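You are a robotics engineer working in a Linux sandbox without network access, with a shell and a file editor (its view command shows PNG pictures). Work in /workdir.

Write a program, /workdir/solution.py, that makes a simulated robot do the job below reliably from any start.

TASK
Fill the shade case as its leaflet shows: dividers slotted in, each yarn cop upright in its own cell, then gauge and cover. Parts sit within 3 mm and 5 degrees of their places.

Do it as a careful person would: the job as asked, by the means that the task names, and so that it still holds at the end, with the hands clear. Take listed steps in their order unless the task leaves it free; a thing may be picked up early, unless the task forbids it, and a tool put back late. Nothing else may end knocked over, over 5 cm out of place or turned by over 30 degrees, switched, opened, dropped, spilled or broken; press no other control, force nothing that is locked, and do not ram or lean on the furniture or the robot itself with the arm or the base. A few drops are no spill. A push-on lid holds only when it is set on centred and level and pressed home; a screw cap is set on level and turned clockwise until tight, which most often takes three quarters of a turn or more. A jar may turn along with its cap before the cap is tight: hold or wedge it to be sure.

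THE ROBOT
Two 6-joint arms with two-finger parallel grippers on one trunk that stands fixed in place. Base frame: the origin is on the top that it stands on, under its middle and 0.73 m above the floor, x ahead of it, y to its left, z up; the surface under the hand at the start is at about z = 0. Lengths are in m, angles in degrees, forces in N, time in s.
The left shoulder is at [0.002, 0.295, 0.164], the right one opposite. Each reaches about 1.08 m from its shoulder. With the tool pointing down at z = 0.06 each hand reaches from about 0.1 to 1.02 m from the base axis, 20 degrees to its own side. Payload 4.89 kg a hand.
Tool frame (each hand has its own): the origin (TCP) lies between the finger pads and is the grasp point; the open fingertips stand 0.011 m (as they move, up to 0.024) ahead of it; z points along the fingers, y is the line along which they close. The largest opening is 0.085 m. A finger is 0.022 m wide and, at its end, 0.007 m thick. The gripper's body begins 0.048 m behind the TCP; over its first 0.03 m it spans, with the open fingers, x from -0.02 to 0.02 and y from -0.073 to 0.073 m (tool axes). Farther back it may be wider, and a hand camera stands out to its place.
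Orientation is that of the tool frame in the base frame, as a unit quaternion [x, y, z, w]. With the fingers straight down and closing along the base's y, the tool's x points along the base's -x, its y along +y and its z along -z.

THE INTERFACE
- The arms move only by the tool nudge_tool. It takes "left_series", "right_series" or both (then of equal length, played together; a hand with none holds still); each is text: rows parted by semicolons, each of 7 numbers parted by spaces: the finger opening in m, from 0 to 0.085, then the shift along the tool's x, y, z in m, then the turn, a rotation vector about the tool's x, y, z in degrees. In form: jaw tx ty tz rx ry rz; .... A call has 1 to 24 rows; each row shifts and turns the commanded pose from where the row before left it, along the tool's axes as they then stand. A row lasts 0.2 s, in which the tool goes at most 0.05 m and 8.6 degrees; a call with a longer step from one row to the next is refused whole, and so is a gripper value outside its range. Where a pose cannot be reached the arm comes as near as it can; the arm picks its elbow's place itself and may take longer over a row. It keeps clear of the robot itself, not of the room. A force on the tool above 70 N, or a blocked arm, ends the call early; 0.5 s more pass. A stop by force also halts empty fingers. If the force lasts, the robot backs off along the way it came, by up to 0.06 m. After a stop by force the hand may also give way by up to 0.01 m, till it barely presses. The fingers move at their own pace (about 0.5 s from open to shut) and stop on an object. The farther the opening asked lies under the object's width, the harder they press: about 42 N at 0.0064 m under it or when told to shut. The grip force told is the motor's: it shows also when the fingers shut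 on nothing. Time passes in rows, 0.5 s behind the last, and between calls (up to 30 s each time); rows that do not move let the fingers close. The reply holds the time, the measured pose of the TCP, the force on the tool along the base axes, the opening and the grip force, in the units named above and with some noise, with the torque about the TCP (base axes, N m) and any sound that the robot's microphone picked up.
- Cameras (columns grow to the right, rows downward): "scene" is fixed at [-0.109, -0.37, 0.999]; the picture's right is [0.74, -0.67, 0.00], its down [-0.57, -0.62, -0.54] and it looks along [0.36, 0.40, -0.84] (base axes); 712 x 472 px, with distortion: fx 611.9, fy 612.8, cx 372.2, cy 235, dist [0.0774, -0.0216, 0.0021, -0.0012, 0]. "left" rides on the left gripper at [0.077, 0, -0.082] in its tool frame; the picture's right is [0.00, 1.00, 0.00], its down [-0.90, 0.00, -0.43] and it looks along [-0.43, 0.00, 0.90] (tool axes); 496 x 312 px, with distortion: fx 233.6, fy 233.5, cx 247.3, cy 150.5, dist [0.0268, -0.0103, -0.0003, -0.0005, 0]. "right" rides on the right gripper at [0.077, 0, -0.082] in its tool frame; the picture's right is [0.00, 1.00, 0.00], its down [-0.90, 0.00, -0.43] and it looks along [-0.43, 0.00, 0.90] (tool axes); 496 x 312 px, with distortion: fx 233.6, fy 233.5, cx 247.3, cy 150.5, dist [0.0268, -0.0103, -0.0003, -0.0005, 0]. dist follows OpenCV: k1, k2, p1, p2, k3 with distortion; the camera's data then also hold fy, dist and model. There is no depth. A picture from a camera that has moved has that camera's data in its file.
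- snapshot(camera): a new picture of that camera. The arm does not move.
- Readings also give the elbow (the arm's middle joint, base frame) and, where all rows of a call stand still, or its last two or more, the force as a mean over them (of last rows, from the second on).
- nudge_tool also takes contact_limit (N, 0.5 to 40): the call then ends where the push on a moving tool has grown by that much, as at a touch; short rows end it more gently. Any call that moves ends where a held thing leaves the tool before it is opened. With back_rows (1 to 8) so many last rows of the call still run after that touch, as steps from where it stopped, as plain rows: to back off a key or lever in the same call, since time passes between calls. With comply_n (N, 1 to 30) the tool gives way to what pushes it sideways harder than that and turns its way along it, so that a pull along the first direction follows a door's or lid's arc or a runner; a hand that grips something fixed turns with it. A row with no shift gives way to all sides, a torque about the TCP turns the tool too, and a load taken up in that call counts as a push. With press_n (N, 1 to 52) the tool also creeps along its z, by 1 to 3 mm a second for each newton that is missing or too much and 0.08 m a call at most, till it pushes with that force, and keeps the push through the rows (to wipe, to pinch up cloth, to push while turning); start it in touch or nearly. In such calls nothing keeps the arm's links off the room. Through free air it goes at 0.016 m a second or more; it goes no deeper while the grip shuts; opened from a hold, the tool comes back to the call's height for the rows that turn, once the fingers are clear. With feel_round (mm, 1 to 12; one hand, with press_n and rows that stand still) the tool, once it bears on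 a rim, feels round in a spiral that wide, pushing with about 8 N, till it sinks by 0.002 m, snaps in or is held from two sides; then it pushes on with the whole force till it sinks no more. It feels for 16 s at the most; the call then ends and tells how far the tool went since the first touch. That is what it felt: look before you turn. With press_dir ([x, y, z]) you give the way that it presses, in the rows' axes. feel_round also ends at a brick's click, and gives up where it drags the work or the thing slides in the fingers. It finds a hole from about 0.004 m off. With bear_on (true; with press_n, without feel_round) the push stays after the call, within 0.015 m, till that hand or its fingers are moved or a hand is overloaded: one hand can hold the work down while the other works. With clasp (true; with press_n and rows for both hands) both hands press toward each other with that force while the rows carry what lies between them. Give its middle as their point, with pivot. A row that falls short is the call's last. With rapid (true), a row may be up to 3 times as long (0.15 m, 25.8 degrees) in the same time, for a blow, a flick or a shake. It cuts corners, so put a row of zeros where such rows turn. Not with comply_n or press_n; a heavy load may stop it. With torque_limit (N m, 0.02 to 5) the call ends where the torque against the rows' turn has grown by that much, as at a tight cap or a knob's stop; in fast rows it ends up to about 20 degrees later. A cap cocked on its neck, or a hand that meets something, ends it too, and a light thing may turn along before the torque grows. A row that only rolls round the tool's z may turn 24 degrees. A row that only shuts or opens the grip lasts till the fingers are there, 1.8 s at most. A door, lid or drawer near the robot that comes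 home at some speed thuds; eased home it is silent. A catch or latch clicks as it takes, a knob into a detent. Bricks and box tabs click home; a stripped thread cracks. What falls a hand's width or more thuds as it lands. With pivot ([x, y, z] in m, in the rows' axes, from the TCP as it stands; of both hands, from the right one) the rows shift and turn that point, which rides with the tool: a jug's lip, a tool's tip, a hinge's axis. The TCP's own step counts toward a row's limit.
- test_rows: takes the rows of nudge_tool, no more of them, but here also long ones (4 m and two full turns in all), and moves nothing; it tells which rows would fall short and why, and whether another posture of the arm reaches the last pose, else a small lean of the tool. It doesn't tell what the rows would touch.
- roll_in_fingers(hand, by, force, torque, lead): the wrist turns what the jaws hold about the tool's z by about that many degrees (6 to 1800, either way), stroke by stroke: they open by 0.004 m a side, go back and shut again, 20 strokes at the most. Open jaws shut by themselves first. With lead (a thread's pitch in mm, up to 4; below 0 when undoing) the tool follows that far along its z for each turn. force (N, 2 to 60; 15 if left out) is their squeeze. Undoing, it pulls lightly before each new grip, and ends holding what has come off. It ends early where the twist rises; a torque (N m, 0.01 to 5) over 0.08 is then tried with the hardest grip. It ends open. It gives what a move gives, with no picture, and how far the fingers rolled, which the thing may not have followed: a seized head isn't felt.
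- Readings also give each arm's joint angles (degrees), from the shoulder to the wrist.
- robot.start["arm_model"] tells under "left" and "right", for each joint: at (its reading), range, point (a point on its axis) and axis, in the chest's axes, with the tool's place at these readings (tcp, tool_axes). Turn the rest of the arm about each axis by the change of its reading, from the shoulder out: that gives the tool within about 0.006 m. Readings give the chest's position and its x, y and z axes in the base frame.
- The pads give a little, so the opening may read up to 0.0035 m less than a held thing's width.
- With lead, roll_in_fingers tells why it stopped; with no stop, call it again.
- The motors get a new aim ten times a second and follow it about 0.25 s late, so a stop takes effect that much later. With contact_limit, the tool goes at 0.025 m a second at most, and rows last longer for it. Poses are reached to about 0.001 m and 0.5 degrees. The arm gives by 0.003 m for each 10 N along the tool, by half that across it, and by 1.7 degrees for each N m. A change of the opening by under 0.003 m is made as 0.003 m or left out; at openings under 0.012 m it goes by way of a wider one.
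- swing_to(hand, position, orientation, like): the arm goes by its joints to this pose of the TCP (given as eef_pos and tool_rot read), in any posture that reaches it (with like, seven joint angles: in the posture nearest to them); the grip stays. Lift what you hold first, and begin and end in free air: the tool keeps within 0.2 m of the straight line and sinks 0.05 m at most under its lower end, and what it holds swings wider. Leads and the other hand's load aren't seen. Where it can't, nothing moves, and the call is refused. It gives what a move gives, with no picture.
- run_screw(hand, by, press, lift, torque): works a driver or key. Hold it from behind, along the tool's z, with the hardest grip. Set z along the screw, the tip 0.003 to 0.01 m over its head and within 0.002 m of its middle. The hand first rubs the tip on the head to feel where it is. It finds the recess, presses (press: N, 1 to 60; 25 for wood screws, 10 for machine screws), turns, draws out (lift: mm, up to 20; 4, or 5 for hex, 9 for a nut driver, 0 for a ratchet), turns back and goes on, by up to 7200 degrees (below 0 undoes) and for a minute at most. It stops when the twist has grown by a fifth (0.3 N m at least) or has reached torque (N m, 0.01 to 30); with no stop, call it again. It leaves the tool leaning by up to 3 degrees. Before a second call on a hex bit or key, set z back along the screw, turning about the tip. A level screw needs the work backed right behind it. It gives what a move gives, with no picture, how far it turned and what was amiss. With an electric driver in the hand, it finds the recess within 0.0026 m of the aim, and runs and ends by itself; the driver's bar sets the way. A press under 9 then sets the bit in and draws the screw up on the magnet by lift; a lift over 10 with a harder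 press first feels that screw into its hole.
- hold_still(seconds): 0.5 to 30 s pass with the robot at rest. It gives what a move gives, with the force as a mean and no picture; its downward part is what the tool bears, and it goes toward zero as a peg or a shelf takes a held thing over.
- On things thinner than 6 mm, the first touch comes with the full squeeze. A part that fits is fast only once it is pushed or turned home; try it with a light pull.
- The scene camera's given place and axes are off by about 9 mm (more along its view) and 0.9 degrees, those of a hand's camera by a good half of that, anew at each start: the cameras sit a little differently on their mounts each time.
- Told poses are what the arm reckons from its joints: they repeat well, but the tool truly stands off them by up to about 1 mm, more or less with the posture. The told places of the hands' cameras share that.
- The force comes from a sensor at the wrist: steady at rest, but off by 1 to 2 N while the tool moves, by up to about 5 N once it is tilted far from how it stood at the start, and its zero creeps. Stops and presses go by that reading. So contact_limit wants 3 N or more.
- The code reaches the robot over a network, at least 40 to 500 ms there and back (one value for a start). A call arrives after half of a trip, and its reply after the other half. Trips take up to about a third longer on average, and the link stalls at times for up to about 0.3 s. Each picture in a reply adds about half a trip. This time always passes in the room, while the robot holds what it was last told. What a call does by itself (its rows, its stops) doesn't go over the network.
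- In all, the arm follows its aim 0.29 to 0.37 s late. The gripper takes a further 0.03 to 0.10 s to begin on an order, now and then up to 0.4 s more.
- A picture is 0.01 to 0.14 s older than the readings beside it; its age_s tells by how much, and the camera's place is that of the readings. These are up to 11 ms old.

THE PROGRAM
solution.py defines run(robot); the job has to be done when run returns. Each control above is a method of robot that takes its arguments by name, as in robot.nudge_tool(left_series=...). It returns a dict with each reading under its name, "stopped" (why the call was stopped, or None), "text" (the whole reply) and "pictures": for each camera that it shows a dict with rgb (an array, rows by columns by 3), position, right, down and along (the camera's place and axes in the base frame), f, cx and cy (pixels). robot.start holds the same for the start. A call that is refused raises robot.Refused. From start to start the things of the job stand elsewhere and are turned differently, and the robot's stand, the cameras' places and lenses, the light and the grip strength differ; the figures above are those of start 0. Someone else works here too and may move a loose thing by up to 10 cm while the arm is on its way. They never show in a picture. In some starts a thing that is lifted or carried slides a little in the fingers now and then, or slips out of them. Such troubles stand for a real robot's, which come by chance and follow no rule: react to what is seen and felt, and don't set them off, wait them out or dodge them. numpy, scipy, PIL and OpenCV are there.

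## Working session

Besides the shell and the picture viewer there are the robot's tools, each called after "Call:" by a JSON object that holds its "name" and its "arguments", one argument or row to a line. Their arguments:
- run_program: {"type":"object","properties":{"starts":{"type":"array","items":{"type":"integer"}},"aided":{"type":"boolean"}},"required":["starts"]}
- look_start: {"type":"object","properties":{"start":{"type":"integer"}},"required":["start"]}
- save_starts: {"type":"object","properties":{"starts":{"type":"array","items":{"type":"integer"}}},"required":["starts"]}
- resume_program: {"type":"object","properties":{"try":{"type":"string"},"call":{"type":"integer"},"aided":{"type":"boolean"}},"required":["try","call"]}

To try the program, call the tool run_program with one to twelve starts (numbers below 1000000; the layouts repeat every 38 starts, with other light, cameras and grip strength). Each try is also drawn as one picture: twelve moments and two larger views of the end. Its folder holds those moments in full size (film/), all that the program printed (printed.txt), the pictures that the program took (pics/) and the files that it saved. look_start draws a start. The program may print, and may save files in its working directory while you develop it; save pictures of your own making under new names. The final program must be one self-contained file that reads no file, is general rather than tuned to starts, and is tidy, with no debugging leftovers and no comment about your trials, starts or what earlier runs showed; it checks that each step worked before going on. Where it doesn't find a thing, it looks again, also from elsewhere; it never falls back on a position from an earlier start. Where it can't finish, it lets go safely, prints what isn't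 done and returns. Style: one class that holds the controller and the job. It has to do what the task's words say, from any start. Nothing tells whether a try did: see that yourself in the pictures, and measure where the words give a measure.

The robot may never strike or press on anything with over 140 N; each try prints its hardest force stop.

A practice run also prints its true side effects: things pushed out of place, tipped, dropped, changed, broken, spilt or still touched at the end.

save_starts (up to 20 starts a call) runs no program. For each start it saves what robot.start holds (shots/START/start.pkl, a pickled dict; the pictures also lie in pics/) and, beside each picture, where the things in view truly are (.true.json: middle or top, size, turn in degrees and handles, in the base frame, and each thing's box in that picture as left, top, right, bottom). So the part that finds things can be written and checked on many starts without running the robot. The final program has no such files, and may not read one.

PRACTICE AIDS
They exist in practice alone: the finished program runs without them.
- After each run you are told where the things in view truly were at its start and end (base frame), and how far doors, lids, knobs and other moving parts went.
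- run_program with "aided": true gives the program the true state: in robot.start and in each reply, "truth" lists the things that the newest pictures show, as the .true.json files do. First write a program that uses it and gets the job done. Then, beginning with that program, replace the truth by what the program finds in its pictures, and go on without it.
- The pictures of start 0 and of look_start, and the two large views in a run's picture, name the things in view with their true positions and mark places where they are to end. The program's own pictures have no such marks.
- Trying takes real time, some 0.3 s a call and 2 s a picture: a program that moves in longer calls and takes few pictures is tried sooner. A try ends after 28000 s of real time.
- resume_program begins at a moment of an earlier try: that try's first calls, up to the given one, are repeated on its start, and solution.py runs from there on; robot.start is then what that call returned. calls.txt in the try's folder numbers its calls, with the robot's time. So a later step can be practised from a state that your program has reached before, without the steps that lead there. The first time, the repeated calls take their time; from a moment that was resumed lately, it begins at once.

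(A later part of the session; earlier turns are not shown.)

View /workdir/runs/002_start1/pics/000_scene.png

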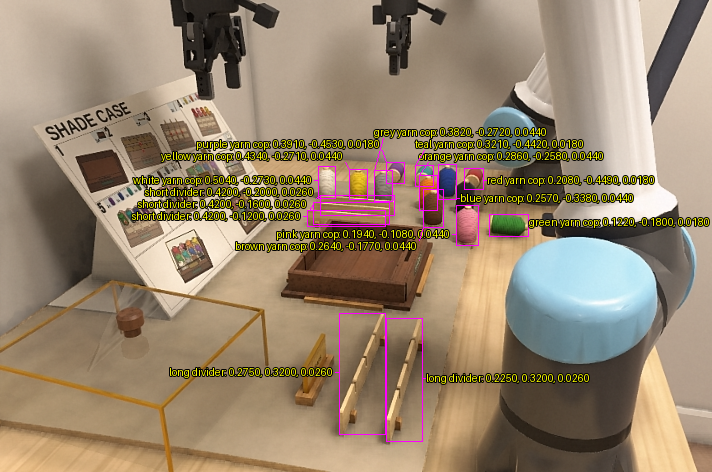

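```bash
cd /workdir; mkdir -p dev/v; cat > dev/mont.py <<'E'
import pickle, numpy as np, cv2, sys
for cam,n,c in (('scene',6,2),):
  for k in range(0,38,n):
    ims=[]
    for s in range(k,k+n):
        if s<38:
            d=pickle.load(open(f'shots/{s}/start.pkl','rb'))
            im=d['pictures'][cam]['rgb'].copy()
            cv2.putText(im,str(s),(5,25),0,0.9,(255,0,0),2)
            im=cv2.resize(im,(712,472))
        else: im=np.zeros_like(ims[0])
        ims.append(im)
    M=np.vstack([np.hstack(ims[i:i+c]) for i in range(0,n,c)])
    cv2.imwrite(f'dev/v/m_{cam}_{k}.png',M[...,::-1])
E
python3 dev/mont.py; python3 - <<'E'
import pickle,json,numpy as np
for s in range(38):
    d=pickle.load(open(f'/workdir/shots/{s}/start.pkl','rb'))
    T={}
    for c in ('scene','left','right'):
        for t in json.load(open(f'/workdir/shots/{s}/pics/000_{c}.true.json'))['things']:
            T[(t['name'],tuple(t['centre']))]=t
    p=d['pictures']['scene']
    print(s,p['position'],p['rgb'].shape,p['f'],d['pictures']['left']['rgb'].shape,d['pictures']['left']['f'],d['left_eef_pos'],d['right_eef_pos'])
    print('   ',[(t['name'][0],t['centre'],t['yaw']) for t in T.values() if 'cop' not in t['name']])
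    print('   ',[(t['name'][:4],t['centre'][:2],t['yaw'],t['tilt'],t['centre'][2]) if t['tilt'] else (t['name'][:4],t['centre'][:2]) for t in T.values() if 'cop' in t['name']])
E
```

```text
0 [-0.109 -0.37   0.999] (472, 712, 3) 611.9 (312, 496, 3) 233.6 [0.5598, 0.0417, 0.3464] [0.4411, -0.3469, 0.2633]
    [('l', [0.225, 0.37, 0.026], -90.0), ('l', [0.275, 0.37, 0.026], -90.0), ('s', [0.42, -0.07, 0.026], 0.0), ('s', [0.42, -0.11, 0.026], 0.0), ('s', [0.42, -0.15, 0.026], 0.0)]
    [('red ', [0.402, -0.405], -1.0, 90, 0.018), ('pink', [0.202, -0.013]), ('oran', [0.491, -0.263]), ('yell', [0.434, -0.221]), ('gree', [0.28, -0.339]), ('teal', [0.375, -0.276]), ('blue', [0.296, -0.084]), ('purp', [0.229, -0.272]), ('whit', [0.524, 0.003]), ('grey', [0.298, -0.157]), ('brow', [0.498, -0.203])]
1 [0.1102 0.9163 0.4685] (472, 712, 3) 619.9 (312, 496, 3) 233.6 [0.5585, 0.0538, 0.2982] [0.3785, -0.4136, 0.2653]
    [('l', [0.225, 0.32, 0.026], -90.0), ('l', [0.275, 0.32, 0.026], -90.0), ('s', [0.42, -0.12, 0.026], 0.0), ('s', [0.42, -0.16, 0.026], 0.0), ('s', [0.42, -0.2, 0.026], 0.0)]
    [('red ', [0.208, -0.449], 176.0, 90, 0.018), ('pink', [0.194, -0.108]), ('oran', [0.286, -0.258]), ('yell', [0.434, -0.271]), ('gree', [0.122, -0.18], -94.0, 90, 0.018), ('teal', [0.321, -0.442], -180.0, 90, 0.018), ('blue', [0.257, -0.338]), ('purp', [0.391, -0.453], 2.0, 90, 0.018), ('whit', [0.504, -0.273]), ('grey', [0.382, -0.272]), ('brow', [0.264, -0.177])]
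2 [0.0889 0.8117 0.6477] (472, 712, 3) 525.0 (312, 496, 3) 233.6 [0.5478, 0.1216, 0.3503] [0.4273, -0.3639, 0.2825]
    [('l', [0.225, 0.32, 0.026], -90.0), ('l', [0.275, 0.32, 0.026], -90.0), ('s', [0.42, -0.12, 0.026], 0.0), ('s', [0.42, -0.16, 0.026], 0.0), ('s', [0.42, -0.2, 0.026], 0.0)]
    [('red ', [0.493, -0.072]), ('pink', [0.415, -0.253]), ('oran', [0.195, -0.352]), ('yell', [0.443, -0.446], -3.0, 90, 0.018), ('gree', [0.274, -0.258]), ('teal', [0.505, -0.366]), ('blue', [0.354, -0.277]), ('purp', [0.124, -0.018], 91.0, 90, 0.018), ('whit', [0.227, -0.125]), ('grey', [0.207, 0.127]), ('brow', [0.492, -0.26])]
3 [0.0046 0.9646 0.399 ] (472, 712, 3) 640.6 (312, 496, 3) 233.6 [0.3853, -0.0494, 0.3106] [0.3387, -0.4474, 0.3311]
    [('l', [0.225, 0.32, 0.026], -90.0), ('l', [0.275, 0.32, 0.026], -90.0), ('s', [0.42, -0.12, 0.026], 0.0), ('s', [0.42, -0.16, 0.026], 0.0), ('s', [0.42, -0.2, 0.026], 0.0), ('b', [0.33, 0.34, 0.032], -90.0)]
    [('red ', [0.459, -0.45], -1.0, 90, 0.018), ('oran', [0.53, -0.16]), ('yell', [0.317, -0.443], -2.0, 90, 0.018), ('gree', [0.537, -0.272]), ('teal', [0.328, -0.275]), ('blue', [0.187, -0.128]), ('whit', [0.467, -0.284]), ('grey', [0.294, -0.192]), ('brow', [0.238, -0.28]), ('blac', [0.221, -0.445], 178.0, 90, 0.018)]
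4 [ 1.0000e-03 -2.1890e-01  1.0847e+00] (472, 712, 3) 553.5 (312, 496, 3) 233.6 [0.5611, -0.0109, 0.3018] [0.3544, -0.4351, 0.3609]
    [('l', [0.176, 0.27, 0.026], -90.0), ('l', [0.226, 0.27, 0.026], -90.0), ('s', [0.371, -0.17, 0.026], 0.0), ('s', [0.371, -0.21, 0.026], 0.0), ('s', [0.371, -0.25, 0.026], 0.0)]
    [('red ', [0.075, -0.178], 88.0, 90, 0.018), ('pink', [0.265, -0.503], -178.0, 90, 0.018), ('oran', [0.463, -0.423]), ('yell', [0.477, -0.299]), ('teal', [0.482, -0.065]), ('blue', [0.319, -0.317]), ('purp', [0.143, -0.094]), ('whit', [0.202, -0.19]), ('grey', [0.15, -0.028]), ('brow', [0.339, -0.492], 179.0, 90, 0.018), ('blac', [0.231, -0.337])]
5 [0.0917 0.1003 1.1018] (472, 712, 3) 360.7 (312, 496, 3) 233.6 [0.5567, 0.0669, 0.3057] [0.6531, -0.2818, 0.2723]
    [('l', [0.176, 0.27, 0.026], -90.0), ('l', [0.226, 0.27, 0.026], -90.0), ('s', [0.371, -0.17, 0.026], 0.0), ('s', [0.371, -0.21, 0.026], 0.0), ('s', [0.371, -0.25, 0.026], 0.0)]
    [('red ', [0.422, -0.495], -2.0, 90, 0.018), ('pink', [0.142, 0.032]), ('oran', [0.249, -0.253]), ('yell', [0.464, -0.101]), ('gree', [0.075, -0.195], 93.0, 90, 0.018), ('teal', [0.173, -0.395]), ('blue', [0.168, -0.032]), ('purp', [0.479, -0.287]), ('whit', [0.376, -0.408]), ('grey', [0.193, -0.207]), ('brow', [0.163, -0.126])]
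6 [0.0833 0.2172 1.0417] (472, 712, 3) 470.3 (312, 496, 3) 233.6 [0.5423, 0.1418, 0.3543] [0.6534, -0.2819, 0.2721]
    [('l', [0.225, 0.32, 0.026], -90.0), ('l', [0.275, 0.32, 0.026], -90.0), ('s', [0.42, -0.12, 0.026], 0.0), ('s', [0.42, -0.16, 0.026], 0.0), ('s', [0.42, -0.2, 0.026], 0.0)]
    [('red ', [0.407, -0.388]), ('pink', [0.243, -0.188]), ('oran', [0.132, 0.043], 88.0, 90, 0.018), ('yell', [0.534, -0.026]), ('gree', [0.164, -0.371], 99.0, 23, 0.038), ('teal', [0.527, -0.152]), ('blue', [0.2, -0.05]), ('purp', [0.523, -0.288]), ('whit', [0.204, -0.126]), ('grey', [0.411, -0.236]), ('brow', [0.525, -0.352])]
7 [ 0.037  -0.0851  1.08  ] (472, 712, 3) 573.7 (312, 496, 3) 233.6 [0.5452, 0.1319, 0.2532] [0.4215, -0.3702, 0.3086]
    [('l', [0.225, 0.32, 0.026], -90.0), ('l', [0.275, 0.32, 0.026], -90.0), ('s', [0.42, -0.12, 0.026], 0.0), ('s', [0.42, -0.16, 0.026], 0.0), ('s', [0.42, -0.2, 0.026], 0.0)]
    [('red ', [0.283, -0.307]), ('pink', [0.125, -0.07], 86.0, 90, 0.018), ('oran', [0.297, -0.155]), ('yell', [0.129, -0.201], 87.0, 90, 0.018), ('gree', [0.426, -0.361]), ('teal', [0.305, -0.389]), ('blue', [0.554, -0.219]), ('purp', [0.207, -0.345]), ('whit', [0.547, -0.284]), ('grey', [0.5, -0.006]), ('brow', [0.374, -0.307])]
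8 [-0.0834  0.8177  0.7035] (472, 712, 3) 609.0 (312, 496, 3) 233.6 [0.4642, 0.0995, 0.3617] [0.4463, -0.3387, 0.3033]
    [('l', [0.225, 0.37, 0.026], -90.0), ('l', [0.275, 0.37, 0.026], -90.0), ('s', [0.42, -0.07, 0.026], 0.0), ('s', [0.42, -0.11, 0.026], 0.0), ('s', [0.42, -0.15, 0.026], 0.0)]
    [('red ', [0.296, -0.242]), ('pink', [0.187, -0.06]), ('oran', [0.132, 0.086], -89.0, 90, 0.018), ('yell', [0.273, -0.398], -1.0, 90, 0.018), ('gree', [0.361, -0.277]), ('teal', [0.5, -0.312]), ('blue', [0.495, -0.194]), ('purp', [0.355, -0.396], 2.0, 90, 0.018), ('whit', [0.434, -0.289]), ('grey', [0.255, -0.062]), ('brow', [0.42, -0.2])]
9 [-0.0321  0.8828  0.576 ] (472, 712, 3) 634.5 (312, 496, 3) 233.6 [0.3878, -0.0292, 0.3446] [0.3867, -0.4069, 0.2845]
    [('l', [0.225, 0.32, 0.026], -90.0), ('l', [0.275, 0.32, 0.026], -90.0), ('s', [0.42, -0.12, 0.026], 0.0), ('s', [0.42, -0.16, 0.026], 0.0), ('s', [0.42, -0.2, 0.026], 0.0)]
    [('red ', [0.214, -0.199]), ('pink', [0.131, 0.024], 92.0, 90, 0.018), ('oran', [0.288, -0.106]), ('yell', [0.4, -0.444], 1.0, 90, 0.018), ('gree', [0.47, -0.276]), ('teal', [0.409, -0.28]), ('blue', [0.128, -0.067], 94.0, 90, 0.018), ('purp', [0.525, -0.375]), ('whit', [0.434, -0.339]), ('grey', [0.52, -0.076]), ('brow', [0.337, -0.35])]
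10 [ 0.0995 -0.1253  1.1262] (472, 712, 3) 548.3 (312, 496, 3) 233.6 [0.5607, 0.0048, 0.302] [0.466, -0.4378, 0.2636]
    [('l', [0.225, 0.32, 0.026], -90.0), ('l', [0.275, 0.32, 0.026], -90.0), ('s', [0.42, -0.12, 0.026], 0.0), ('s', [0.42, -0.16, 0.026], 0.0), ('s', [0.42, -0.2, 0.026], 0.0)]
    [('red ', [0.507, -0.366]), ('pink', [0.443, -0.361]), ('oran', [0.251, -0.333]), ('yell', [0.315, -0.331]), ('gree', [0.248, -0.448], -4.0, 90, 0.018), ('teal', [0.482, -0.243]), ('blue', [0.125, -0.227], 95.0, 90, 0.018), ('purp', [0.418, -0.265]), ('whit', [0.549, -0.221]), ('grey', [0.517, 0.094]), ('brow', [0.186, -0.147])]
11 [-0.0363  0.1355  1.0627] (472, 712, 3) 625.3 (312, 496, 3) 233.6 [0.4749, 0.0085, 0.2988] [0.468, -0.4481, 0.3366]
    [('l', [0.225, 0.27, 0.026], -90.0), ('l', [0.275, 0.27, 0.026], -90.0), ('s', [0.42, -0.17, 0.026], 0.0), ('s', [0.42, -0.21, 0.026], 0.0), ('s', [0.42, -0.25, 0.026], 0.0)]
    [('red ', [0.402, -0.498], 178.0, 90, 0.018), ('pink', [0.292, -0.257]), ('oran', [0.497, -0.392]), ('yell', [0.217, -0.246]), ('gree', [0.228, -0.496], 179.0, 90, 0.018), ('teal', [0.133, -0.066], -91.0, 90, 0.018), ('blue', [0.519, -0.285]), ('purp', [0.323, -0.346]), ('whit', [0.514, -0.113]), ('grey', [0.124, -0.177], -94.0, 90, 0.018), ('brow', [0.209, -0.384])]
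12 [-0.0831  0.6577  1.2386] (472, 712, 3) 606.1 (312, 496, 3) 233.6 [0.5422, 0.1443, 0.3054] [0.4528, -0.3304, 0.3387]
    [('l', [0.225, 0.32, 0.026], -90.0), ('l', [0.275, 0.32, 0.026], -90.0), ('s', [0.42, -0.12, 0.026], 0.0), ('s', [0.42, -0.16, 0.026], 0.0), ('s', [0.42, -0.2, 0.026], 0.0), ('b', [0.33, 0.34, 0.032], -90.0)]
    [('red ', [0.535, -0.237]), ('oran', [0.488, -0.022]), ('yell', [0.304, -0.139]), ('gree', [0.519, -0.346]), ('teal', [0.424, -0.277]), ('blue', [0.21, -0.276]), ('purp', [0.298, -0.271]), ('whit', [0.216, -0.449], -176.0, 90, 0.018), ('grey', [0.422, -0.449], -1.0, 90, 0.018), ('brow', [0.366, -0.389])]
13 [-0.0049 -0.2021  1.1892] (472, 712, 3) 608.2 (312, 496, 3) 233.6 [0.4724, -0.0463, 0.2967] [0.473, -0.4897, 0.3143]
    [('l', [0.175, 0.22, 0.026], -90.0), ('l', [0.225, 0.22, 0.026], -90.0), ('s', [0.371, -0.22, 0.026], 0.0), ('s', [0.371, -0.26, 0.026], 0.0), ('s', [0.371, -0.3, 0.026], 0.0), ('b', [0.28, 0.24, 0.032], -90.0)]
    [('red ', [0.265, -0.536], 0.0, 90, 0.018), ('pink', [0.141, 0.035]), ('oran', [0.464, -0.547], 3.0, 90, 0.018), ('yell', [0.464, -0.397]), ('gree', [0.24, -0.413]), ('teal', [0.253, -0.289]), ('purp', [0.072, -0.118], -85.0, 90, 0.018), ('whit', [0.404, -0.412]), ('grey', [0.157, -0.029]), ('brow', [0.175, -0.375])]
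14 [-0.4171  0.8216  1.5903] (472, 712, 3) 640.6 (312, 496, 3) 233.6 [0.5585, 0.0514, 0.329] [0.4374, -0.4169, 0.3309]
    [('l', [0.225, 0.32, 0.026], -90.0), ('l', [0.275, 0.32, 0.026], -90.0), ('s', [0.42, -0.12, 0.026], 0.0), ('s', [0.42, -0.16, 0.026], 0.0), ('s', [0.42, -0.2, 0.026], 0.0)]
    [('red ', [0.41, -0.242]), ('pink', [0.126, -0.261], 87.0, 90, 0.018), ('oran', [0.301, -0.144]), ('yell', [0.469, -0.28]), ('gree', [0.235, -0.369]), ('teal', [0.502, -0.441], 178.0, 90, 0.018), ('blue', [0.248, -0.216]), ('purp', [0.368, -0.447], 1.0, 90, 0.018), ('whit', [0.485, -0.046]), ('grey', [0.188, -0.072]), ('brow', [0.301, -0.448], -177.0, 90, 0.018)]
15 [-0.0059 -0.1106  1.0558] (472, 712, 3) 547.0 (312, 496, 3) 233.6 [0.5375, 0.1617, 0.325] [0.4666, -0.3109, 0.3348]
    [('l', [0.225, 0.37, 0.026], -90.0), ('l', [0.275, 0.37, 0.026], -90.0), ('s', [0.42, -0.07, 0.026], 0.0), ('s', [0.42, -0.11, 0.026], 0.0), ('s', [0.42, -0.15, 0.026], 0.0)]
    [('red ', [0.266, -0.234]), ('pink', [0.215, 0.012]), ('oran', [0.211, 0.15]), ('yell', [0.495, -0.018]), ('gree', [0.125, -0.121], 93.0, 90, 0.018), ('teal', [0.126, -0.226], -92.0, 90, 0.018), ('blue', [0.484, -0.219]), ('purp', [0.501, -0.308]), ('whit', [0.13, -0.176], 90.0, 90, 0.018), ('grey', [0.262, -0.125]), ('brow', [0.352, -0.337])]
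16 [ 0.0601 -0.126   1.1229] (472, 712, 3) 558.1 (312, 496, 3) 233.6 [0.552, 0.1012, 0.2693] [0.4308, -0.3595, 0.3404]
    [('l', [0.225, 0.37, 0.026], -90.0), ('l', [0.275, 0.37, 0.026], -90.0), ('s', [0.42, -0.07, 0.026], 0.0), ('s', [0.42, -0.11, 0.026], 0.0), ('s', [0.42, -0.15, 0.026], 0.0)]
    [('red ', [0.302, -0.312]), ('pink', [0.123, -0.184], -90.0, 90, 0.018), ('oran', [0.376, -0.233]), ('yell', [0.498, -0.229]), ('gree', [0.227, -0.271]), ('teal', [0.485, 0.003]), ('blue', [0.133, 0.096], -89.0, 90, 0.018), ('purp', [0.232, -0.187]), ('whit', [0.217, -0.337]), ('grey', [0.536, 0.076]), ('brow', [0.518, -0.297])]
17 [0.0457 0.1115 1.0854] (472, 712, 3) 587.8 (312, 496, 3) 233.6 [0.5312, 0.1795, 0.2586] [0.5235, -0.3418, 0.3413]
    [('l', [0.225, 0.32, 0.026], -90.0), ('l', [0.275, 0.32, 0.026], -90.0), ('s', [0.42, -0.12, 0.026], 0.0), ('s', [0.42, -0.16, 0.026], 0.0), ('s', [0.42, -0.2, 0.026], 0.0)]
    [('red ', [0.377, -0.438], -179.0, 90, 0.018), ('pink', [0.189, -0.076]), ('oran', [0.476, -0.345]), ('yell', [0.473, -0.245]), ('gree', [0.304, -0.438], 179.0, 90, 0.018), ('teal', [0.528, -0.093]), ('blue', [0.212, -0.442], 179.0, 90, 0.018), ('purp', [0.508, -0.029]), ('whit', [0.358, -0.306]), ('grey', [0.137, 0.043], -91.0, 90, 0.018), ('brow', [0.532, -0.155])]
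18 [0.0407 0.7973 0.7512] (472, 712, 3) 640.6 (312, 496, 3) 233.6 [0.4749, -0.0026, 0.2542] [0.4933, -0.3872, 0.3494]
    [('l', [0.225, 0.32, 0.026], -90.0), ('l', [0.275, 0.32, 0.026], -90.0), ('s', [0.42, -0.12, 0.026], 0.0), ('s', [0.42, -0.16, 0.026], 0.0), ('s', [0.42, -0.2, 0.026], 0.0)]
    [('red ', [0.512, -0.265]), ('pink', [0.186, -0.305]), ('oran', [0.302, -0.336]), ('yell', [0.392, -0.298]), ('gree', [0.286, -0.125]), ('teal', [0.47, -0.449], 3.0, 90, 0.018), ('blue', [0.229, -0.248]), ('purp', [0.297, -0.195]), ('whit', [0.403, -0.446], -3.0, 90, 0.018), ('grey', [0.198, 0.076]), ('brow', [0.502, -0.33])]
19 [-0.0452  0.0505  1.0998] (472, 712, 3) 468.8 (312, 496, 3) 233.6 [0.5602, -0.0297, 0.3123] [0.4145, -0.4855, 0.2917]
    [('l', [0.225, 0.22, 0.026], -90.0), ('l', [0.275, 0.22, 0.026], -90.0), ('s', [0.42, -0.22, 0.026], 0.0), ('s', [0.42, -0.26, 0.026], 0.0), ('s', [0.42, -0.3, 0.026], 0.0)]
    [('red ', [0.359, -0.353]), ('pink', [0.138, -0.13], -89.0, 90, 0.018), ('oran', [0.14, -0.066], -90.0, 90, 0.018), ('yell', [0.257, -0.354]), ('gree', [0.218, -0.213]), ('teal', [0.483, -0.138]), ('blue', [0.355, -0.549], -176.0, 90, 0.018), ('whit', [0.487, -0.538], -180.0, 90, 0.018), ('grey', [0.539, -0.404]), ('brow', [0.18, -0.551], -3.0, 90, 0.018), ('blac', [0.344, -0.417])]
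20 [0.101  0.2031 1.101 ] (472, 712, 3) 420.1 (312, 496, 3) 233.6 [0.5509, 0.1061, 0.3189] [0.6068, -0.4757, 0.2721]
    [('l', [0.225, 0.27, 0.026], -90.0), ('l', [0.275, 0.27, 0.026], -90.0), ('s', [0.42, -0.17, 0.026], 0.0), ('s', [0.42, -0.21, 0.026], 0.0), ('s', [0.42, -0.25, 0.026], 0.0)]
    [('red ', [0.264, -0.34]), ('pink', [0.134, 0.128], -88.0, 90, 0.018), ('oran', [0.256, -0.218]), ('yell', [0.523, -0.084]), ('gree', [0.244, -0.492], -180.0, 90, 0.018), ('teal', [0.204, -0.378]), ('blue', [0.187, 0.028]), ('purp', [0.193, -0.058]), ('whit', [0.497, -0.42]), ('grey', [0.404, -0.303]), ('brow', [0.535, -0.322])]
21 [-0.0824  0.0678  1.0911] (472, 712, 3) 640.6 (312, 496, 3) 233.6 [0.4749, 0.0092, 0.2751] [0.5217, -0.3717, 0.3041]
    [('l', [0.225, 0.32, 0.026], -90.0), ('l', [0.275, 0.32, 0.026], -90.0), ('s', [0.42, -0.12, 0.026], 0.0), ('s', [0.42, -0.16, 0.026], 0.0), ('s', [0.42, -0.2, 0.026], 0.0)]
    [('red ', [0.127, -0.224], 88.0, 90, 0.018), ('pink', [0.219, -0.151]), ('oran', [0.136, -0.098], -88.0, 90, 0.018), ('yell', [0.522, -0.326]), ('gree', [0.205, -0.373]), ('teal', [0.554, -0.208]), ('blue', [0.216, -0.298]), ('purp', [0.419, -0.245]), ('whit', [0.278, -0.165]), ('grey', [0.519, -0.016]), ('brow', [0.478, -0.446], 3.0, 90, 0.018)]
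22 [ 0.0381 -0.115   1.1425] (472, 712, 3) 470.3 (312, 496, 3) 233.6 [0.5533, 0.0948, 0.3322] [0.4799, -0.3679, 0.3499]
    [('l', [0.225, 0.32, 0.026], -90.0), ('l', [0.275, 0.32, 0.026], -90.0), ('s', [0.42, -0.12, 0.026], 0.0), ('s', [0.42, -0.16, 0.026], 0.0), ('s', [0.42, -0.2, 0.026], 0.0)]
    [('red ', [0.522, -0.281]), ('pink', [0.202, -0.117]), ('oran', [0.464, -0.445], -2.0, 90, 0.018), ('yell', [0.504, -0.072]), ('gree', [0.302, -0.19]), ('teal', [0.316, -0.277]), ('blue', [0.19, -0.025]), ('purp', [0.125, -0.196], -94.0, 90, 0.018), ('whit', [0.19, -0.361]), ('grey', [0.252, -0.284]), ('brow', [0.452, -0.321])]
23 [-0.0592 -0.1103  1.0722] (472, 712, 3) 571.0 (312, 496, 3) 233.6 [0.6169, 0.037, 0.2957] [0.3093, -0.3596, 0.3178]
    [('l', [0.176, 0.27, 0.026], -90.0), ('l', [0.226, 0.27, 0.026], -90.0), ('s', [0.371, -0.17, 0.026], 0.0), ('s', [0.371, -0.21, 0.026], 0.0), ('s', [0.371, -0.25, 0.026], 0.0)]
    [('red ', [0.224, -0.26]), ('pink', [0.25, -0.36]), ('oran', [0.33, -0.288]), ('yell', [0.487, -0.235]), ('gree', [0.191, -0.329], -63.0, 90, 0.027), ('teal', [0.312, -0.397]), ('blue', [0.14, 0.049]), ('whit', [0.395, -0.437]), ('grey', [0.478, -0.114]), ('brow', [0.47, -0.329]), ('blac', [0.08, -0.123], -92.0, 90, 0.018)]
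24 [-0.0093 -0.2599  1.0668] (472, 712, 3) 558.8 (312, 496, 3) 233.6 [0.4731, -0.042, 0.2741] [0.3702, -0.4216, 0.272]
    [('l', [0.225, 0.27, 0.026], -90.0), ('l', [0.275, 0.27, 0.026], -90.0), ('s', [0.42, -0.17, 0.026], 0.0), ('s', [0.42, -0.21, 0.026], 0.0), ('s', [0.42, -0.25, 0.026], 0.0)]
    [('red ', [0.37, -0.365]), ('pink', [0.4, -0.489], 0.0, 90, 0.018), ('oran', [0.194, -0.009]), ('yell', [0.505, -0.396]), ('gree', [0.203, -0.392]), ('teal', [0.329, -0.496], 0.0, 90, 0.018), ('blue', [0.191, -0.169]), ('purp', [0.488, -0.319]), ('whit', [0.269, -0.187]), ('grey', [0.525, -0.105]), ('brow', [0.303, -0.322])]
25 [ 0.097  -0.0561  1.1333] (472, 712, 3) 640.6 (312, 496, 3) 233.6 [0.5535, 0.092, 0.2536] [0.3933, -0.3994, 0.3133]
    [('l', [0.225, 0.32, 0.026], -90.0), ('l', [0.275, 0.32, 0.026], -90.0), ('s', [0.42, -0.12, 0.026], 0.0), ('s', [0.42, -0.16, 0.026], 0.0), ('s', [0.42, -0.2, 0.026], 0.0)]
    [('red ', [0.312, -0.27]), ('pink', [0.201, -0.019]), ('oran', [0.378, -0.273]), ('yell', [0.45, -0.444], -178.0, 90, 0.018), ('teal', [0.25, -0.333]), ('blue', [0.222, -0.447], 2.0, 90, 0.018), ('purp', [0.37, -0.36]), ('whit', [0.511, -0.359]), ('grey', [0.508, -0.038]), ('brow', [0.231, -0.185]), ('blac', [0.546, -0.214])]
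26 [-0.01   -0.0738  1.107 ] (472, 712, 3) 561.5 (312, 496, 3) 233.6 [0.559, 0.0441, 0.2733] [0.5593, -0.373, 0.334]
    [('l', [0.225, 0.32, 0.026], -90.0), ('l', [0.275, 0.32, 0.026], -90.0), ('s', [0.42, -0.12, 0.026], 0.0), ('s', [0.42, -0.16, 0.026], 0.0), ('s', [0.42, -0.2, 0.026], 0.0), ('b', [0.33, 0.34, 0.032], -90.0)]
    [('red ', [0.318, -0.289]), ('pink', [0.209, 0.078]), ('yell', [0.414, -0.243]), ('gree', [0.235, -0.203]), ('teal', [0.203, 0.003]), ('purp', [0.253, -0.269]), ('whit', [0.358, -0.449], 177.0, 90, 0.018), ('grey', [0.514, 0.097]), ('brow', [0.52, -0.345]), ('blac', [0.251, -0.127])]
27 [0.0149 0.7765 0.7656] (472, 712, 3) 600.0 (312, 496, 3) 233.6 [0.5265, 0.1942, 0.344] [0.5195, -0.2112, 0.2647]
    [('l', [0.225, 0.37, 0.026], -90.0), ('l', [0.275, 0.37, 0.026], -90.0), ('s', [0.42, -0.07, 0.026], 0.0), ('s', [0.42, -0.11, 0.026], 0.0), ('s', [0.42, -0.15, 0.026], 0.0)]
    [('pink', [0.127, -0.211], -93.0, 90, 0.018), ('oran', [0.126, -0.067], 91.0, 90, 0.018), ('yell', [0.513, -0.329]), ('gree', [0.536, -0.149]), ('teal', [0.494, 0.083]), ('blue', [0.369, -0.299]), ('purp', [0.209, -0.132]), ('whit', [0.473, -0.272]), ('grey', [0.189, 0.214]), ('brow', [0.401, -0.217]), ('blac', [0.123, 0.089], 89.0, 90, 0.018)]
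28 [-0.2784  0.8234  1.5269] (472, 712, 3) 640.6 (312, 496, 3) 233.6 [0.5578, 0.0582, 0.2835] [0.4301, -0.3604, 0.2585]
    [('l', [0.225, 0.32, 0.026], -90.0), ('l', [0.275, 0.32, 0.026], -90.0), ('s', [0.42, -0.12, 0.026], 0.0), ('s', [0.42, -0.16, 0.026], 0.0), ('s', [0.42, -0.2, 0.026], 0.0)]
    [('red ', [0.304, -0.324]), ('pink', [0.227, -0.26]), ('yell', [0.333, -0.25]), ('gree', [0.213, -0.386]), ('teal', [0.122, -0.175], 86.0, 90, 0.018), ('blue', [0.19, -0.023]), ('purp', [0.496, -0.038]), ('whit', [0.534, -0.24]), ('grey', [0.491, -0.337]), ('brow', [0.329, -0.446], 1.0, 90, 0.018), ('blac', [0.122, -0.294], -87.0, 90, 0.018)]
29 [0.1044 0.7767 0.7316] (472, 712, 3) 591.8 (312, 496, 3) 233.6 [0.5605, 0.0379, 0.3279] [0.4467, -0.34, 0.2994]
    [('l', [0.225, 0.32, 0.026], -90.0), ('l', [0.275, 0.32, 0.026], -90.0), ('s', [0.42, -0.12, 0.026], 0.0), ('s', [0.42, -0.16, 0.026], 0.0), ('s', [0.42, -0.2, 0.026], 0.0)]
    [('red ', [0.222, -0.232]), ('pink', [0.2, -0.047]), ('oran', [0.26, -0.363]), ('yell', [0.491, 0.008]), ('gree', [0.377, -0.342]), ('teal', [0.5, -0.058]), ('blue', [0.193, 0.033]), ('purp', [0.198, -0.455], -179.0, 90, 0.018), ('whit', [0.388, -0.45], 177.0, 90, 0.018), ('grey', [0.405, -0.28]), ('brow', [0.48, -0.453], -5.0, 90, 0.018)]
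30 [-0.1908 -0.3514  1.0158] (472, 712, 3) 598.7 (312, 496, 3) 233.6 [0.5458, 0.1276, 0.2667] [0.4316, -0.3591, 0.2559]
    [('l', [0.225, 0.37, 0.026], -90.0), ('l', [0.275, 0.37, 0.026], -90.0), ('s', [0.42, -0.07, 0.026], 0.0), ('s', [0.42, -0.11, 0.026], 0.0), ('s', [0.42, -0.15, 0.026], 0.0), ('b', [0.33, 0.39, 0.032], -90.0), ('c', [0.474, 0.456, 0.062], -107.0)]
    [('red ', [0.436, -0.23]), ('pink', [0.51, 0.039]), ('oran', [0.362, -0.204]), ('yell', [0.505, -0.39], 178.0, 90, 0.018), ('gree', [0.254, -0.329]), ('teal', [0.551, -0.196]), ('blue', [0.134, 0.091], 92.0, 90, 0.018), ('whit', [0.443, -0.322]), ('brow', [0.374, -0.39], 1.0, 90, 0.018)]
31 [0.1317 0.7318 0.6963] (472, 712, 3) 569.3 (312, 496, 3) 233.6 [0.5492, 0.1131, 0.2875] [0.4843, -0.4076, 0.2664]
    [('l', [0.225, 0.32, 0.026], -90.0), ('l', [0.275, 0.32, 0.026], -90.0), ('s', [0.42, -0.12, 0.026], 0.0), ('s', [0.42, -0.16, 0.026], 0.0), ('s', [0.42, -0.2, 0.026], 0.0)]
    [('red ', [0.536, -0.312]), ('pink', [0.193, -0.044]), ('oran', [0.305, -0.455], 180.0, 90, 0.018), ('yell', [0.307, -0.196]), ('gree', [0.199, -0.383]), ('teal', [0.533, -0.219]), ('blue', [0.188, -0.192]), ('purp', [0.374, -0.28]), ('whit', [0.434, -0.311]), ('grey', [0.297, -0.283]), ('brow', [0.372, -0.385])]
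32 [0.1128 0.7886 0.6642] (472, 712, 3) 522.7 (312, 496, 3) 233.6 [0.5589, 0.0531, 0.3125] [0.6536, -0.2825, 0.2723]
    [('l', [0.225, 0.32, 0.026], -90.0), ('l', [0.275, 0.32, 0.026], -90.0), ('s', [0.42, -0.12, 0.026], 0.0), ('s', [0.42, -0.16, 0.026], 0.0), ('s', [0.42, -0.2, 0.026], 0.0)]
    [('red ', [0.379, -0.36]), ('pink', [0.5, -0.07]), ('oran', [0.497, -0.341]), ('yell', [0.239, -0.283]), ('gree', [0.128, -0.317], -89.0, 90, 0.018), ('teal', [0.492, -0.245]), ('blue', [0.2, 0.004]), ('purp', [0.125, -0.1], 92.0, 90, 0.018), ('whit', [0.238, -0.362]), ('grey', [0.35, -0.251]), ('brow', [0.126, -0.228], 93.0, 90, 0.018)]
33 [0.1385 0.7337 0.7214] (472, 712, 3) 577.2 (312, 496, 3) 233.6 [0.5302, 0.1834, 0.2987] [0.5739, -0.2864, 0.3361]
    [('l', [0.225, 0.32, 0.026], -90.0), ('l', [0.275, 0.32, 0.026], -90.0), ('s', [0.42, -0.12, 0.026], 0.0), ('s', [0.42, -0.16, 0.026], 0.0), ('s', [0.42, -0.2, 0.026], 0.0)]
    [('red ', [0.262, -0.35]), ('pink', [0.187, -0.325]), ('oran', [0.129, -0.268], -90.0, 90, 0.018), ('yell', [0.508, -0.363]), ('gree', [0.52, -0.265]), ('teal', [0.336, -0.297]), ('blue', [0.258, -0.24]), ('purp', [0.198, 0.03]), ('whit', [0.434, -0.339]), ('grey', [0.442, -0.272]), ('brow', [0.369, -0.437], 180.0, 90, 0.018)]
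34 [-0.0518 -0.1086  1.0433] (472, 712, 3) 539.6 (312, 496, 3) 233.6 [0.5382, 0.1598, 0.2658] [0.4645, -0.3152, 0.3586]
    [('l', [0.225, 0.37, 0.026], -90.0), ('l', [0.275, 0.37, 0.026], -90.0), ('s', [0.42, -0.07, 0.026], 0.0), ('s', [0.42, -0.11, 0.026], 0.0), ('s', [0.42, -0.15, 0.026], 0.0)]
    [('red ', [0.515, -0.272]), ('pink', [0.486, -0.202]), ('oran', [0.197, 0.064]), ('yell', [0.308, -0.389], 179.0, 90, 0.018), ('gree', [0.217, -0.213]), ('teal', [0.23, -0.298]), ('blue', [0.408, -0.291]), ('purp', [0.247, -0.117]), ('whit', [0.498, -0.03]), ('grey', [0.313, -0.057]), ('brow', [0.522, -0.333])]
35 [0.1429 0.0028 1.0893] (472, 712, 3) 503.3 (312, 496, 3) 233.6 [0.5587, 0.0526, 0.329] [0.5511, -0.3189, 0.3041]
    [('l', [0.225, 0.32, 0.026], -90.0), ('l', [0.275, 0.32, 0.026], -90.0), ('s', [0.42, -0.12, 0.026], 0.0), ('s', [0.42, -0.16, 0.026], 0.0), ('s', [0.42, -0.2, 0.026], 0.0)]
    [('red ', [0.293, -0.381]), ('pink', [0.225, -0.367]), ('oran', [0.244, -0.193]), ('yell', [0.213, -0.046]), ('gree', [0.362, -0.345]), ('teal', [0.515, -0.313]), ('blue', [0.123, 0.031]), ('purp', [0.259, -0.25]), ('whit', [0.435, -0.305]), ('grey', [0.301, -0.114]), ('brow', [0.532, -0.238])]
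36 [0.0585 0.0174 1.1516] (472, 712, 3) 640.6 (312, 496, 3) 233.6 [0.5532, 0.0918, 0.2941] [0.5578, -0.3292, 0.2607]
    [('l', [0.225, 0.32, 0.026], -90.0), ('l', [0.275, 0.32, 0.026], -90.0), ('s', [0.42, -0.12, 0.026], 0.0), ('s', [0.42, -0.16, 0.026], 0.0), ('s', [0.42, -0.2, 0.026], 0.0)]
    [('red ', [0.19, -0.357]), ('pink', [0.315, 0.194]), ('oran', [0.139, 0.079], -91.0, 90, 0.018), ('yell', [0.515, 0.039]), ('gree', [0.204, -0.118]), ('teal', [0.543, -0.239]), ('blue', [0.259, -0.11]), ('purp', [0.502, -0.354]), ('whit', [0.364, -0.242]), ('grey', [0.187, 0.004]), ('brow', [0.123, -0.293], -88.0, 90, 0.018)]
37 [ 0.0806 -0.1366  1.0885] (472, 712, 3) 513.3 (312, 496, 3) 233.6 [0.5592, 0.0435, 0.3191] [0.5013, -0.4197, 0.3147]
    [('l', [0.225, 0.32, 0.026], -90.0), ('l', [0.275, 0.32, 0.026], -90.0), ('s', [0.42, -0.12, 0.026], 0.0), ('s', [0.42, -0.16, 0.026], 0.0), ('s', [0.42, -0.2, 0.026], 0.0)]
    [('red ', [0.214, -0.328]), ('pink', [0.196, -0.016]), ('oran', [0.29, -0.292]), ('yell', [0.44, -0.237]), ('gree', [0.212, -0.271]), ('teal', [0.509, 0.004]), ('blue', [0.127, -0.174], 93.0, 90, 0.018), ('purp', [0.221, -0.45], -3.0, 90, 0.018), ('whit', [0.49, -0.293]), ('grey', [0.239, -0.142]), ('brow', [0.319, -0.372])]
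```

View /workdir/dev/v/m_scene_0.png

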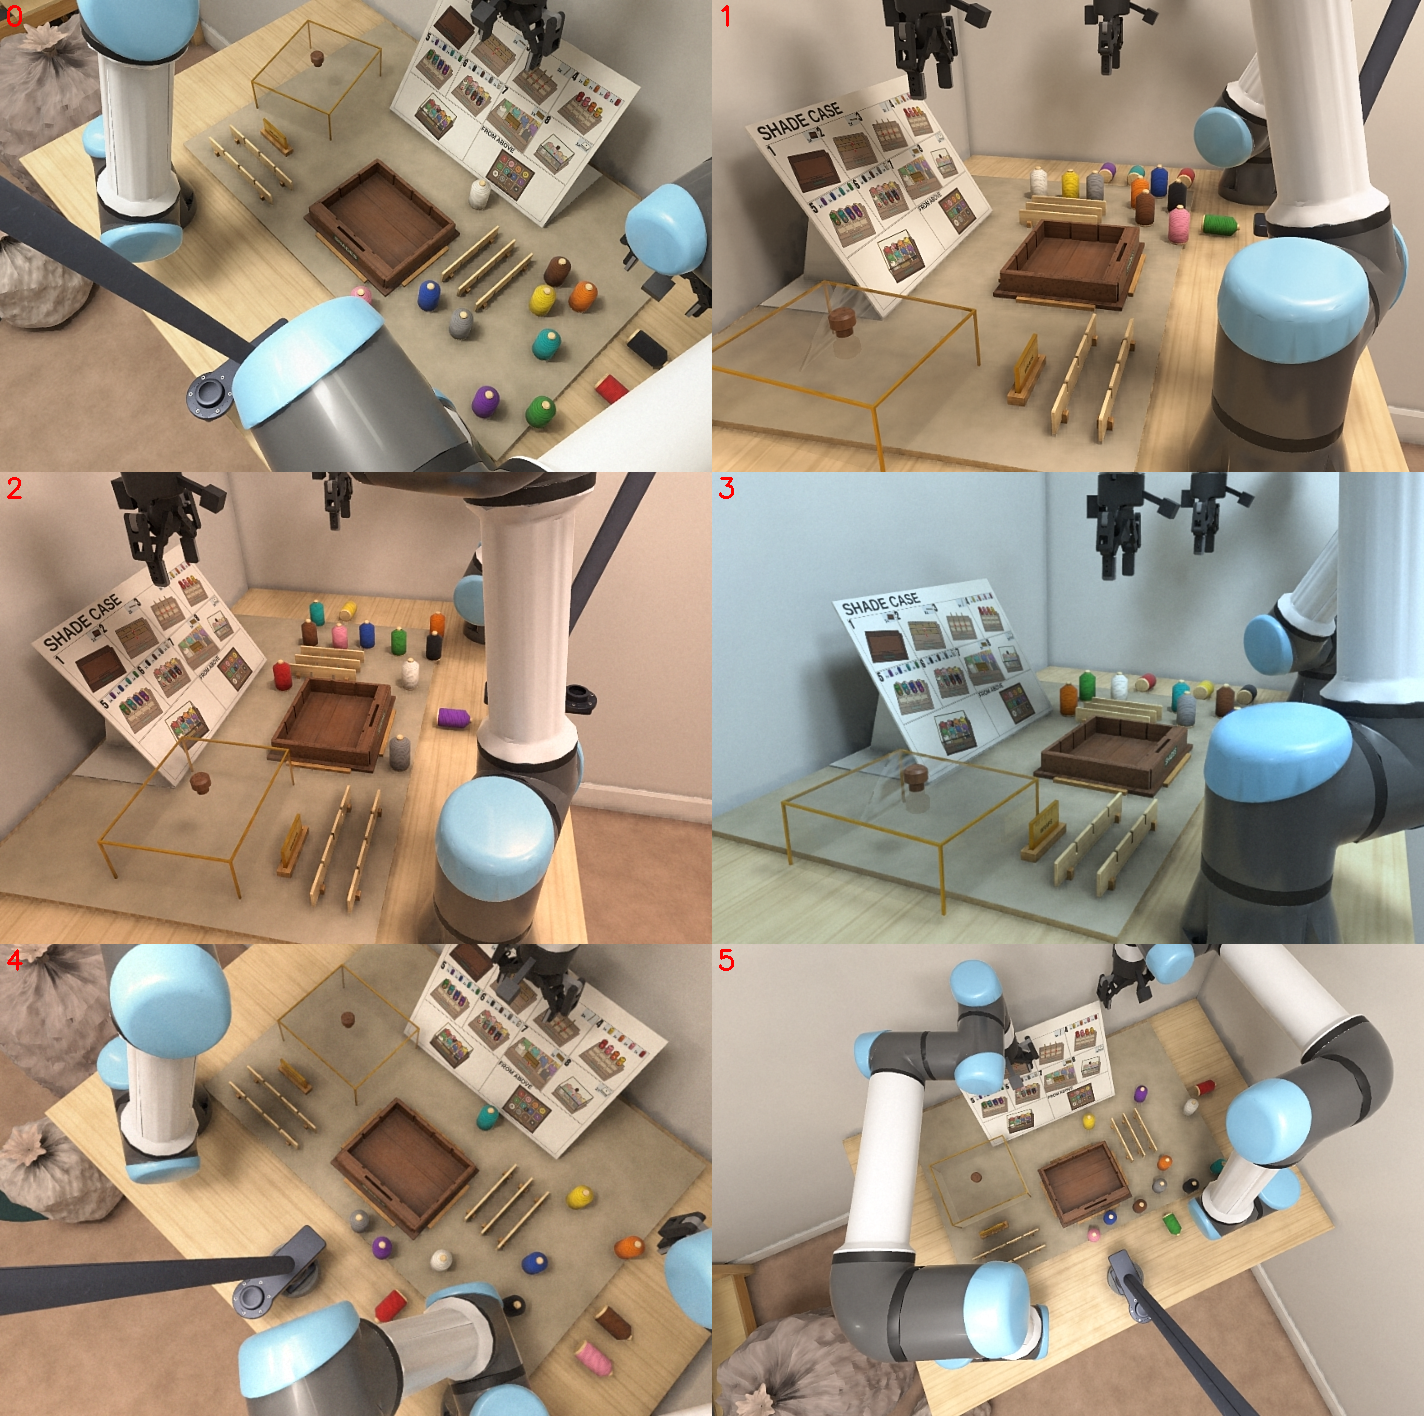

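View /workdir/dev/v/m_scene_6.png

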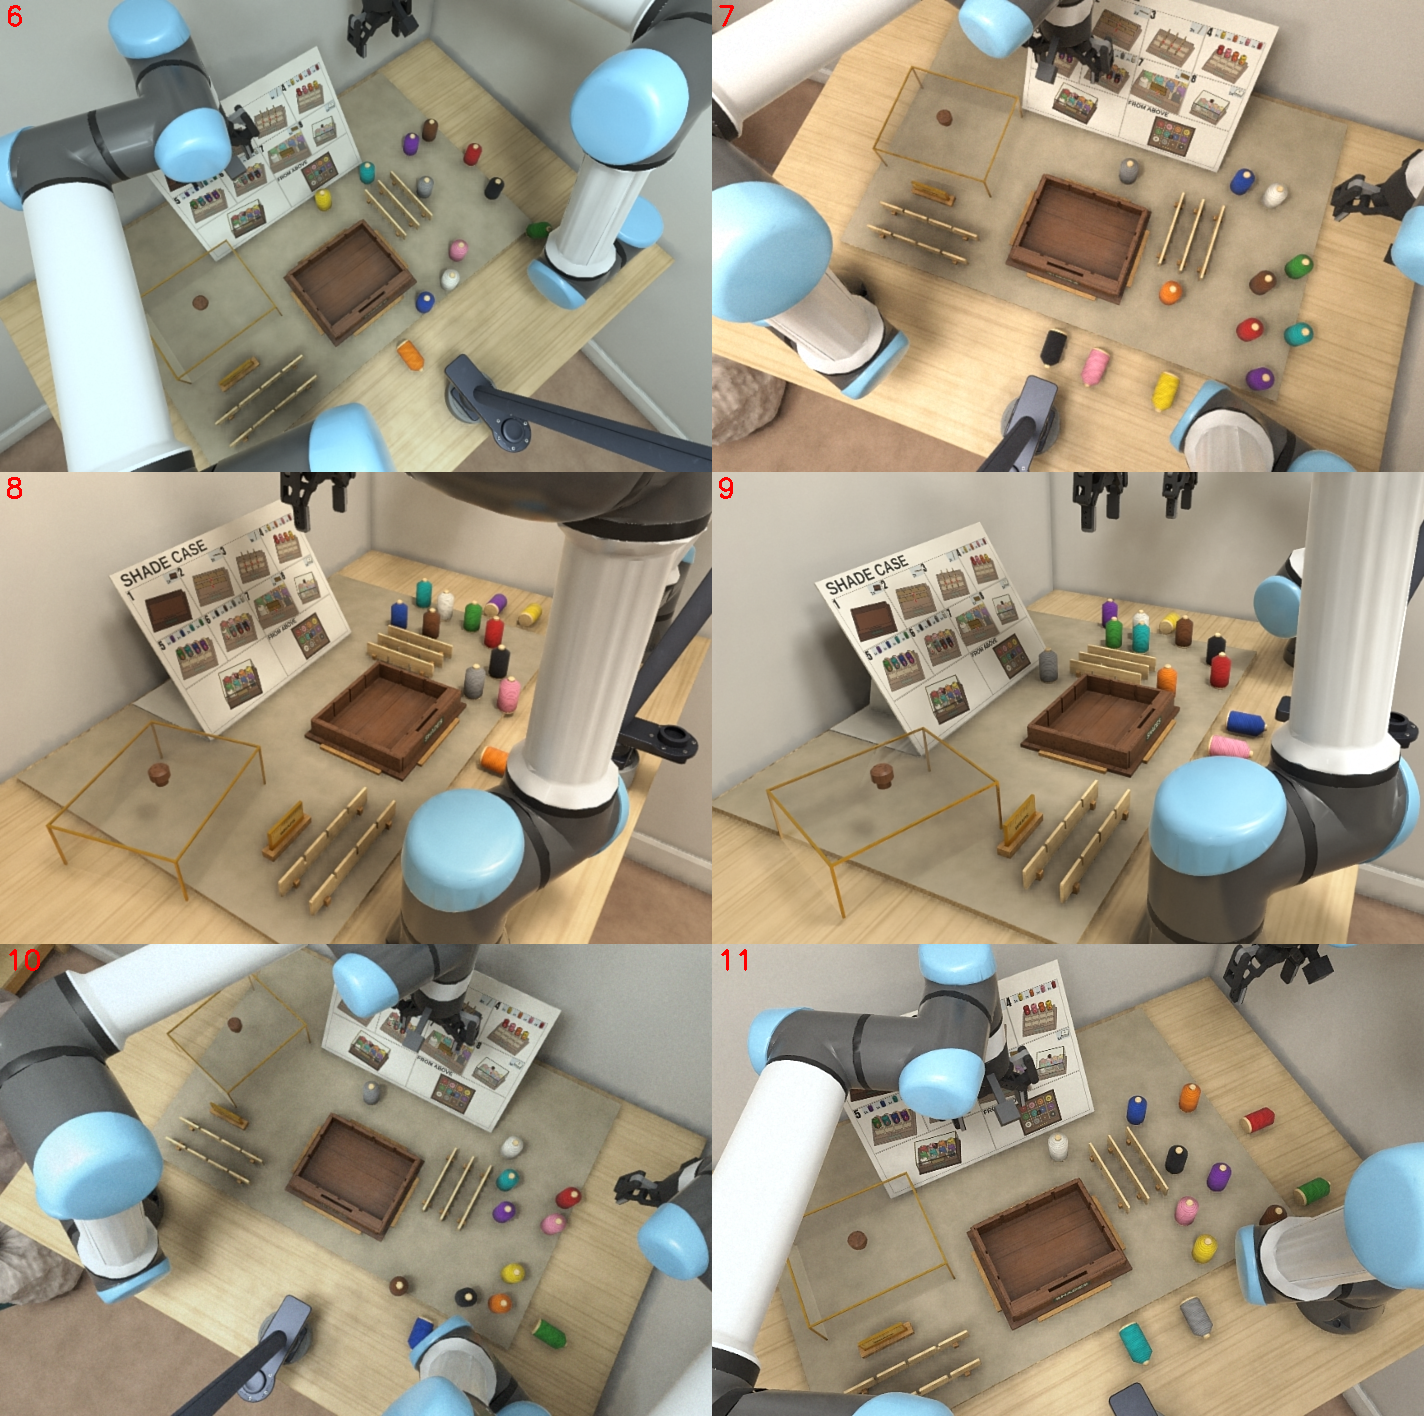

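```bash
cd /workdir; python3 - <<'E'
import json
for s in (30,3):
  for c in ('scene','left','right'):
    for t in json.load(open(f'/workdir/shots/{s}/pics/000_{c}.true.json'))['things']:
        if 'cop' not in t['name'] and 'div' not in t['name']: print(s,c,t)
E
```

```text
30 scene {'name': 'brass wraps gauge', 'centre': [0.33, 0.39, 0.032], 'size': [0.07, 0.005, 0.046], 'yaw': -90.0, 'tilt': 0, 'foot_top_z': [0.009, 0.055], 'box': [251, 135, 279, 163]}
30 scene {'name': 'clear case cover', 'centre': [0.474, 0.456, 0.062], 'size': [0.222, 0.188, 0.106], 'yaw': -107.0, 'tilt': 0, 'foot_top_z': [0.009, 0.115], 'box': [224, 37, 351, 155]}
30 left {'name': 'brass wraps gauge', 'centre': [0.33, 0.39, 0.032], 'size': [0.07, 0.005, 0.046], 'yaw': -90.0, 'tilt': 0, 'foot_top_z': [0.009, 0.055]}
30 left {'name': 'clear case cover', 'centre': [0.474, 0.456, 0.062], 'size': [0.222, 0.188, 0.106], 'yaw': -107.0, 'tilt': 0, 'foot_top_z': [0.009, 0.115], 'box': [384, -13, 507, 129]}
30 right {'name': 'brass wraps gauge', 'centre': [0.33, 0.39, 0.032], 'size': [0.07, 0.005, 0.046], 'yaw': -90.0, 'tilt': 0, 'foot_top_z': [0.009, 0.055]}
30 right {'name': 'clear case cover', 'centre': [0.474, 0.456, 0.062], 'size': [0.222, 0.188, 0.106], 'yaw': -107.0, 'tilt': 0, 'foot_top_z': [0.009, 0.115]}
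3 scene {'name': 'brass wraps gauge', 'centre': [0.33, 0.34, 0.032], 'size': [0.07, 0.005, 0.046], 'yaw': -90.0, 'tilt': 0, 'foot_top_z': [0.009, 0.055], 'box': [317, 327, 347, 379]}
3 left {'name': 'brass wraps gauge', 'centre': [0.33, 0.34, 0.032], 'size': [0.07, 0.005, 0.046], 'yaw': -90.0, 'tilt': 0, 'foot_top_z': [0.009, 0.055], 'box': [501, 47, 507, 52]}
3 right {'name': 'brass wraps gauge', 'centre': [0.33, 0.34, 0.032], 'size': [0.07, 0.005, 0.046], 'yaw': -90.0, 'tilt': 0, 'foot_top_z': [0.009, 0.055]}
```

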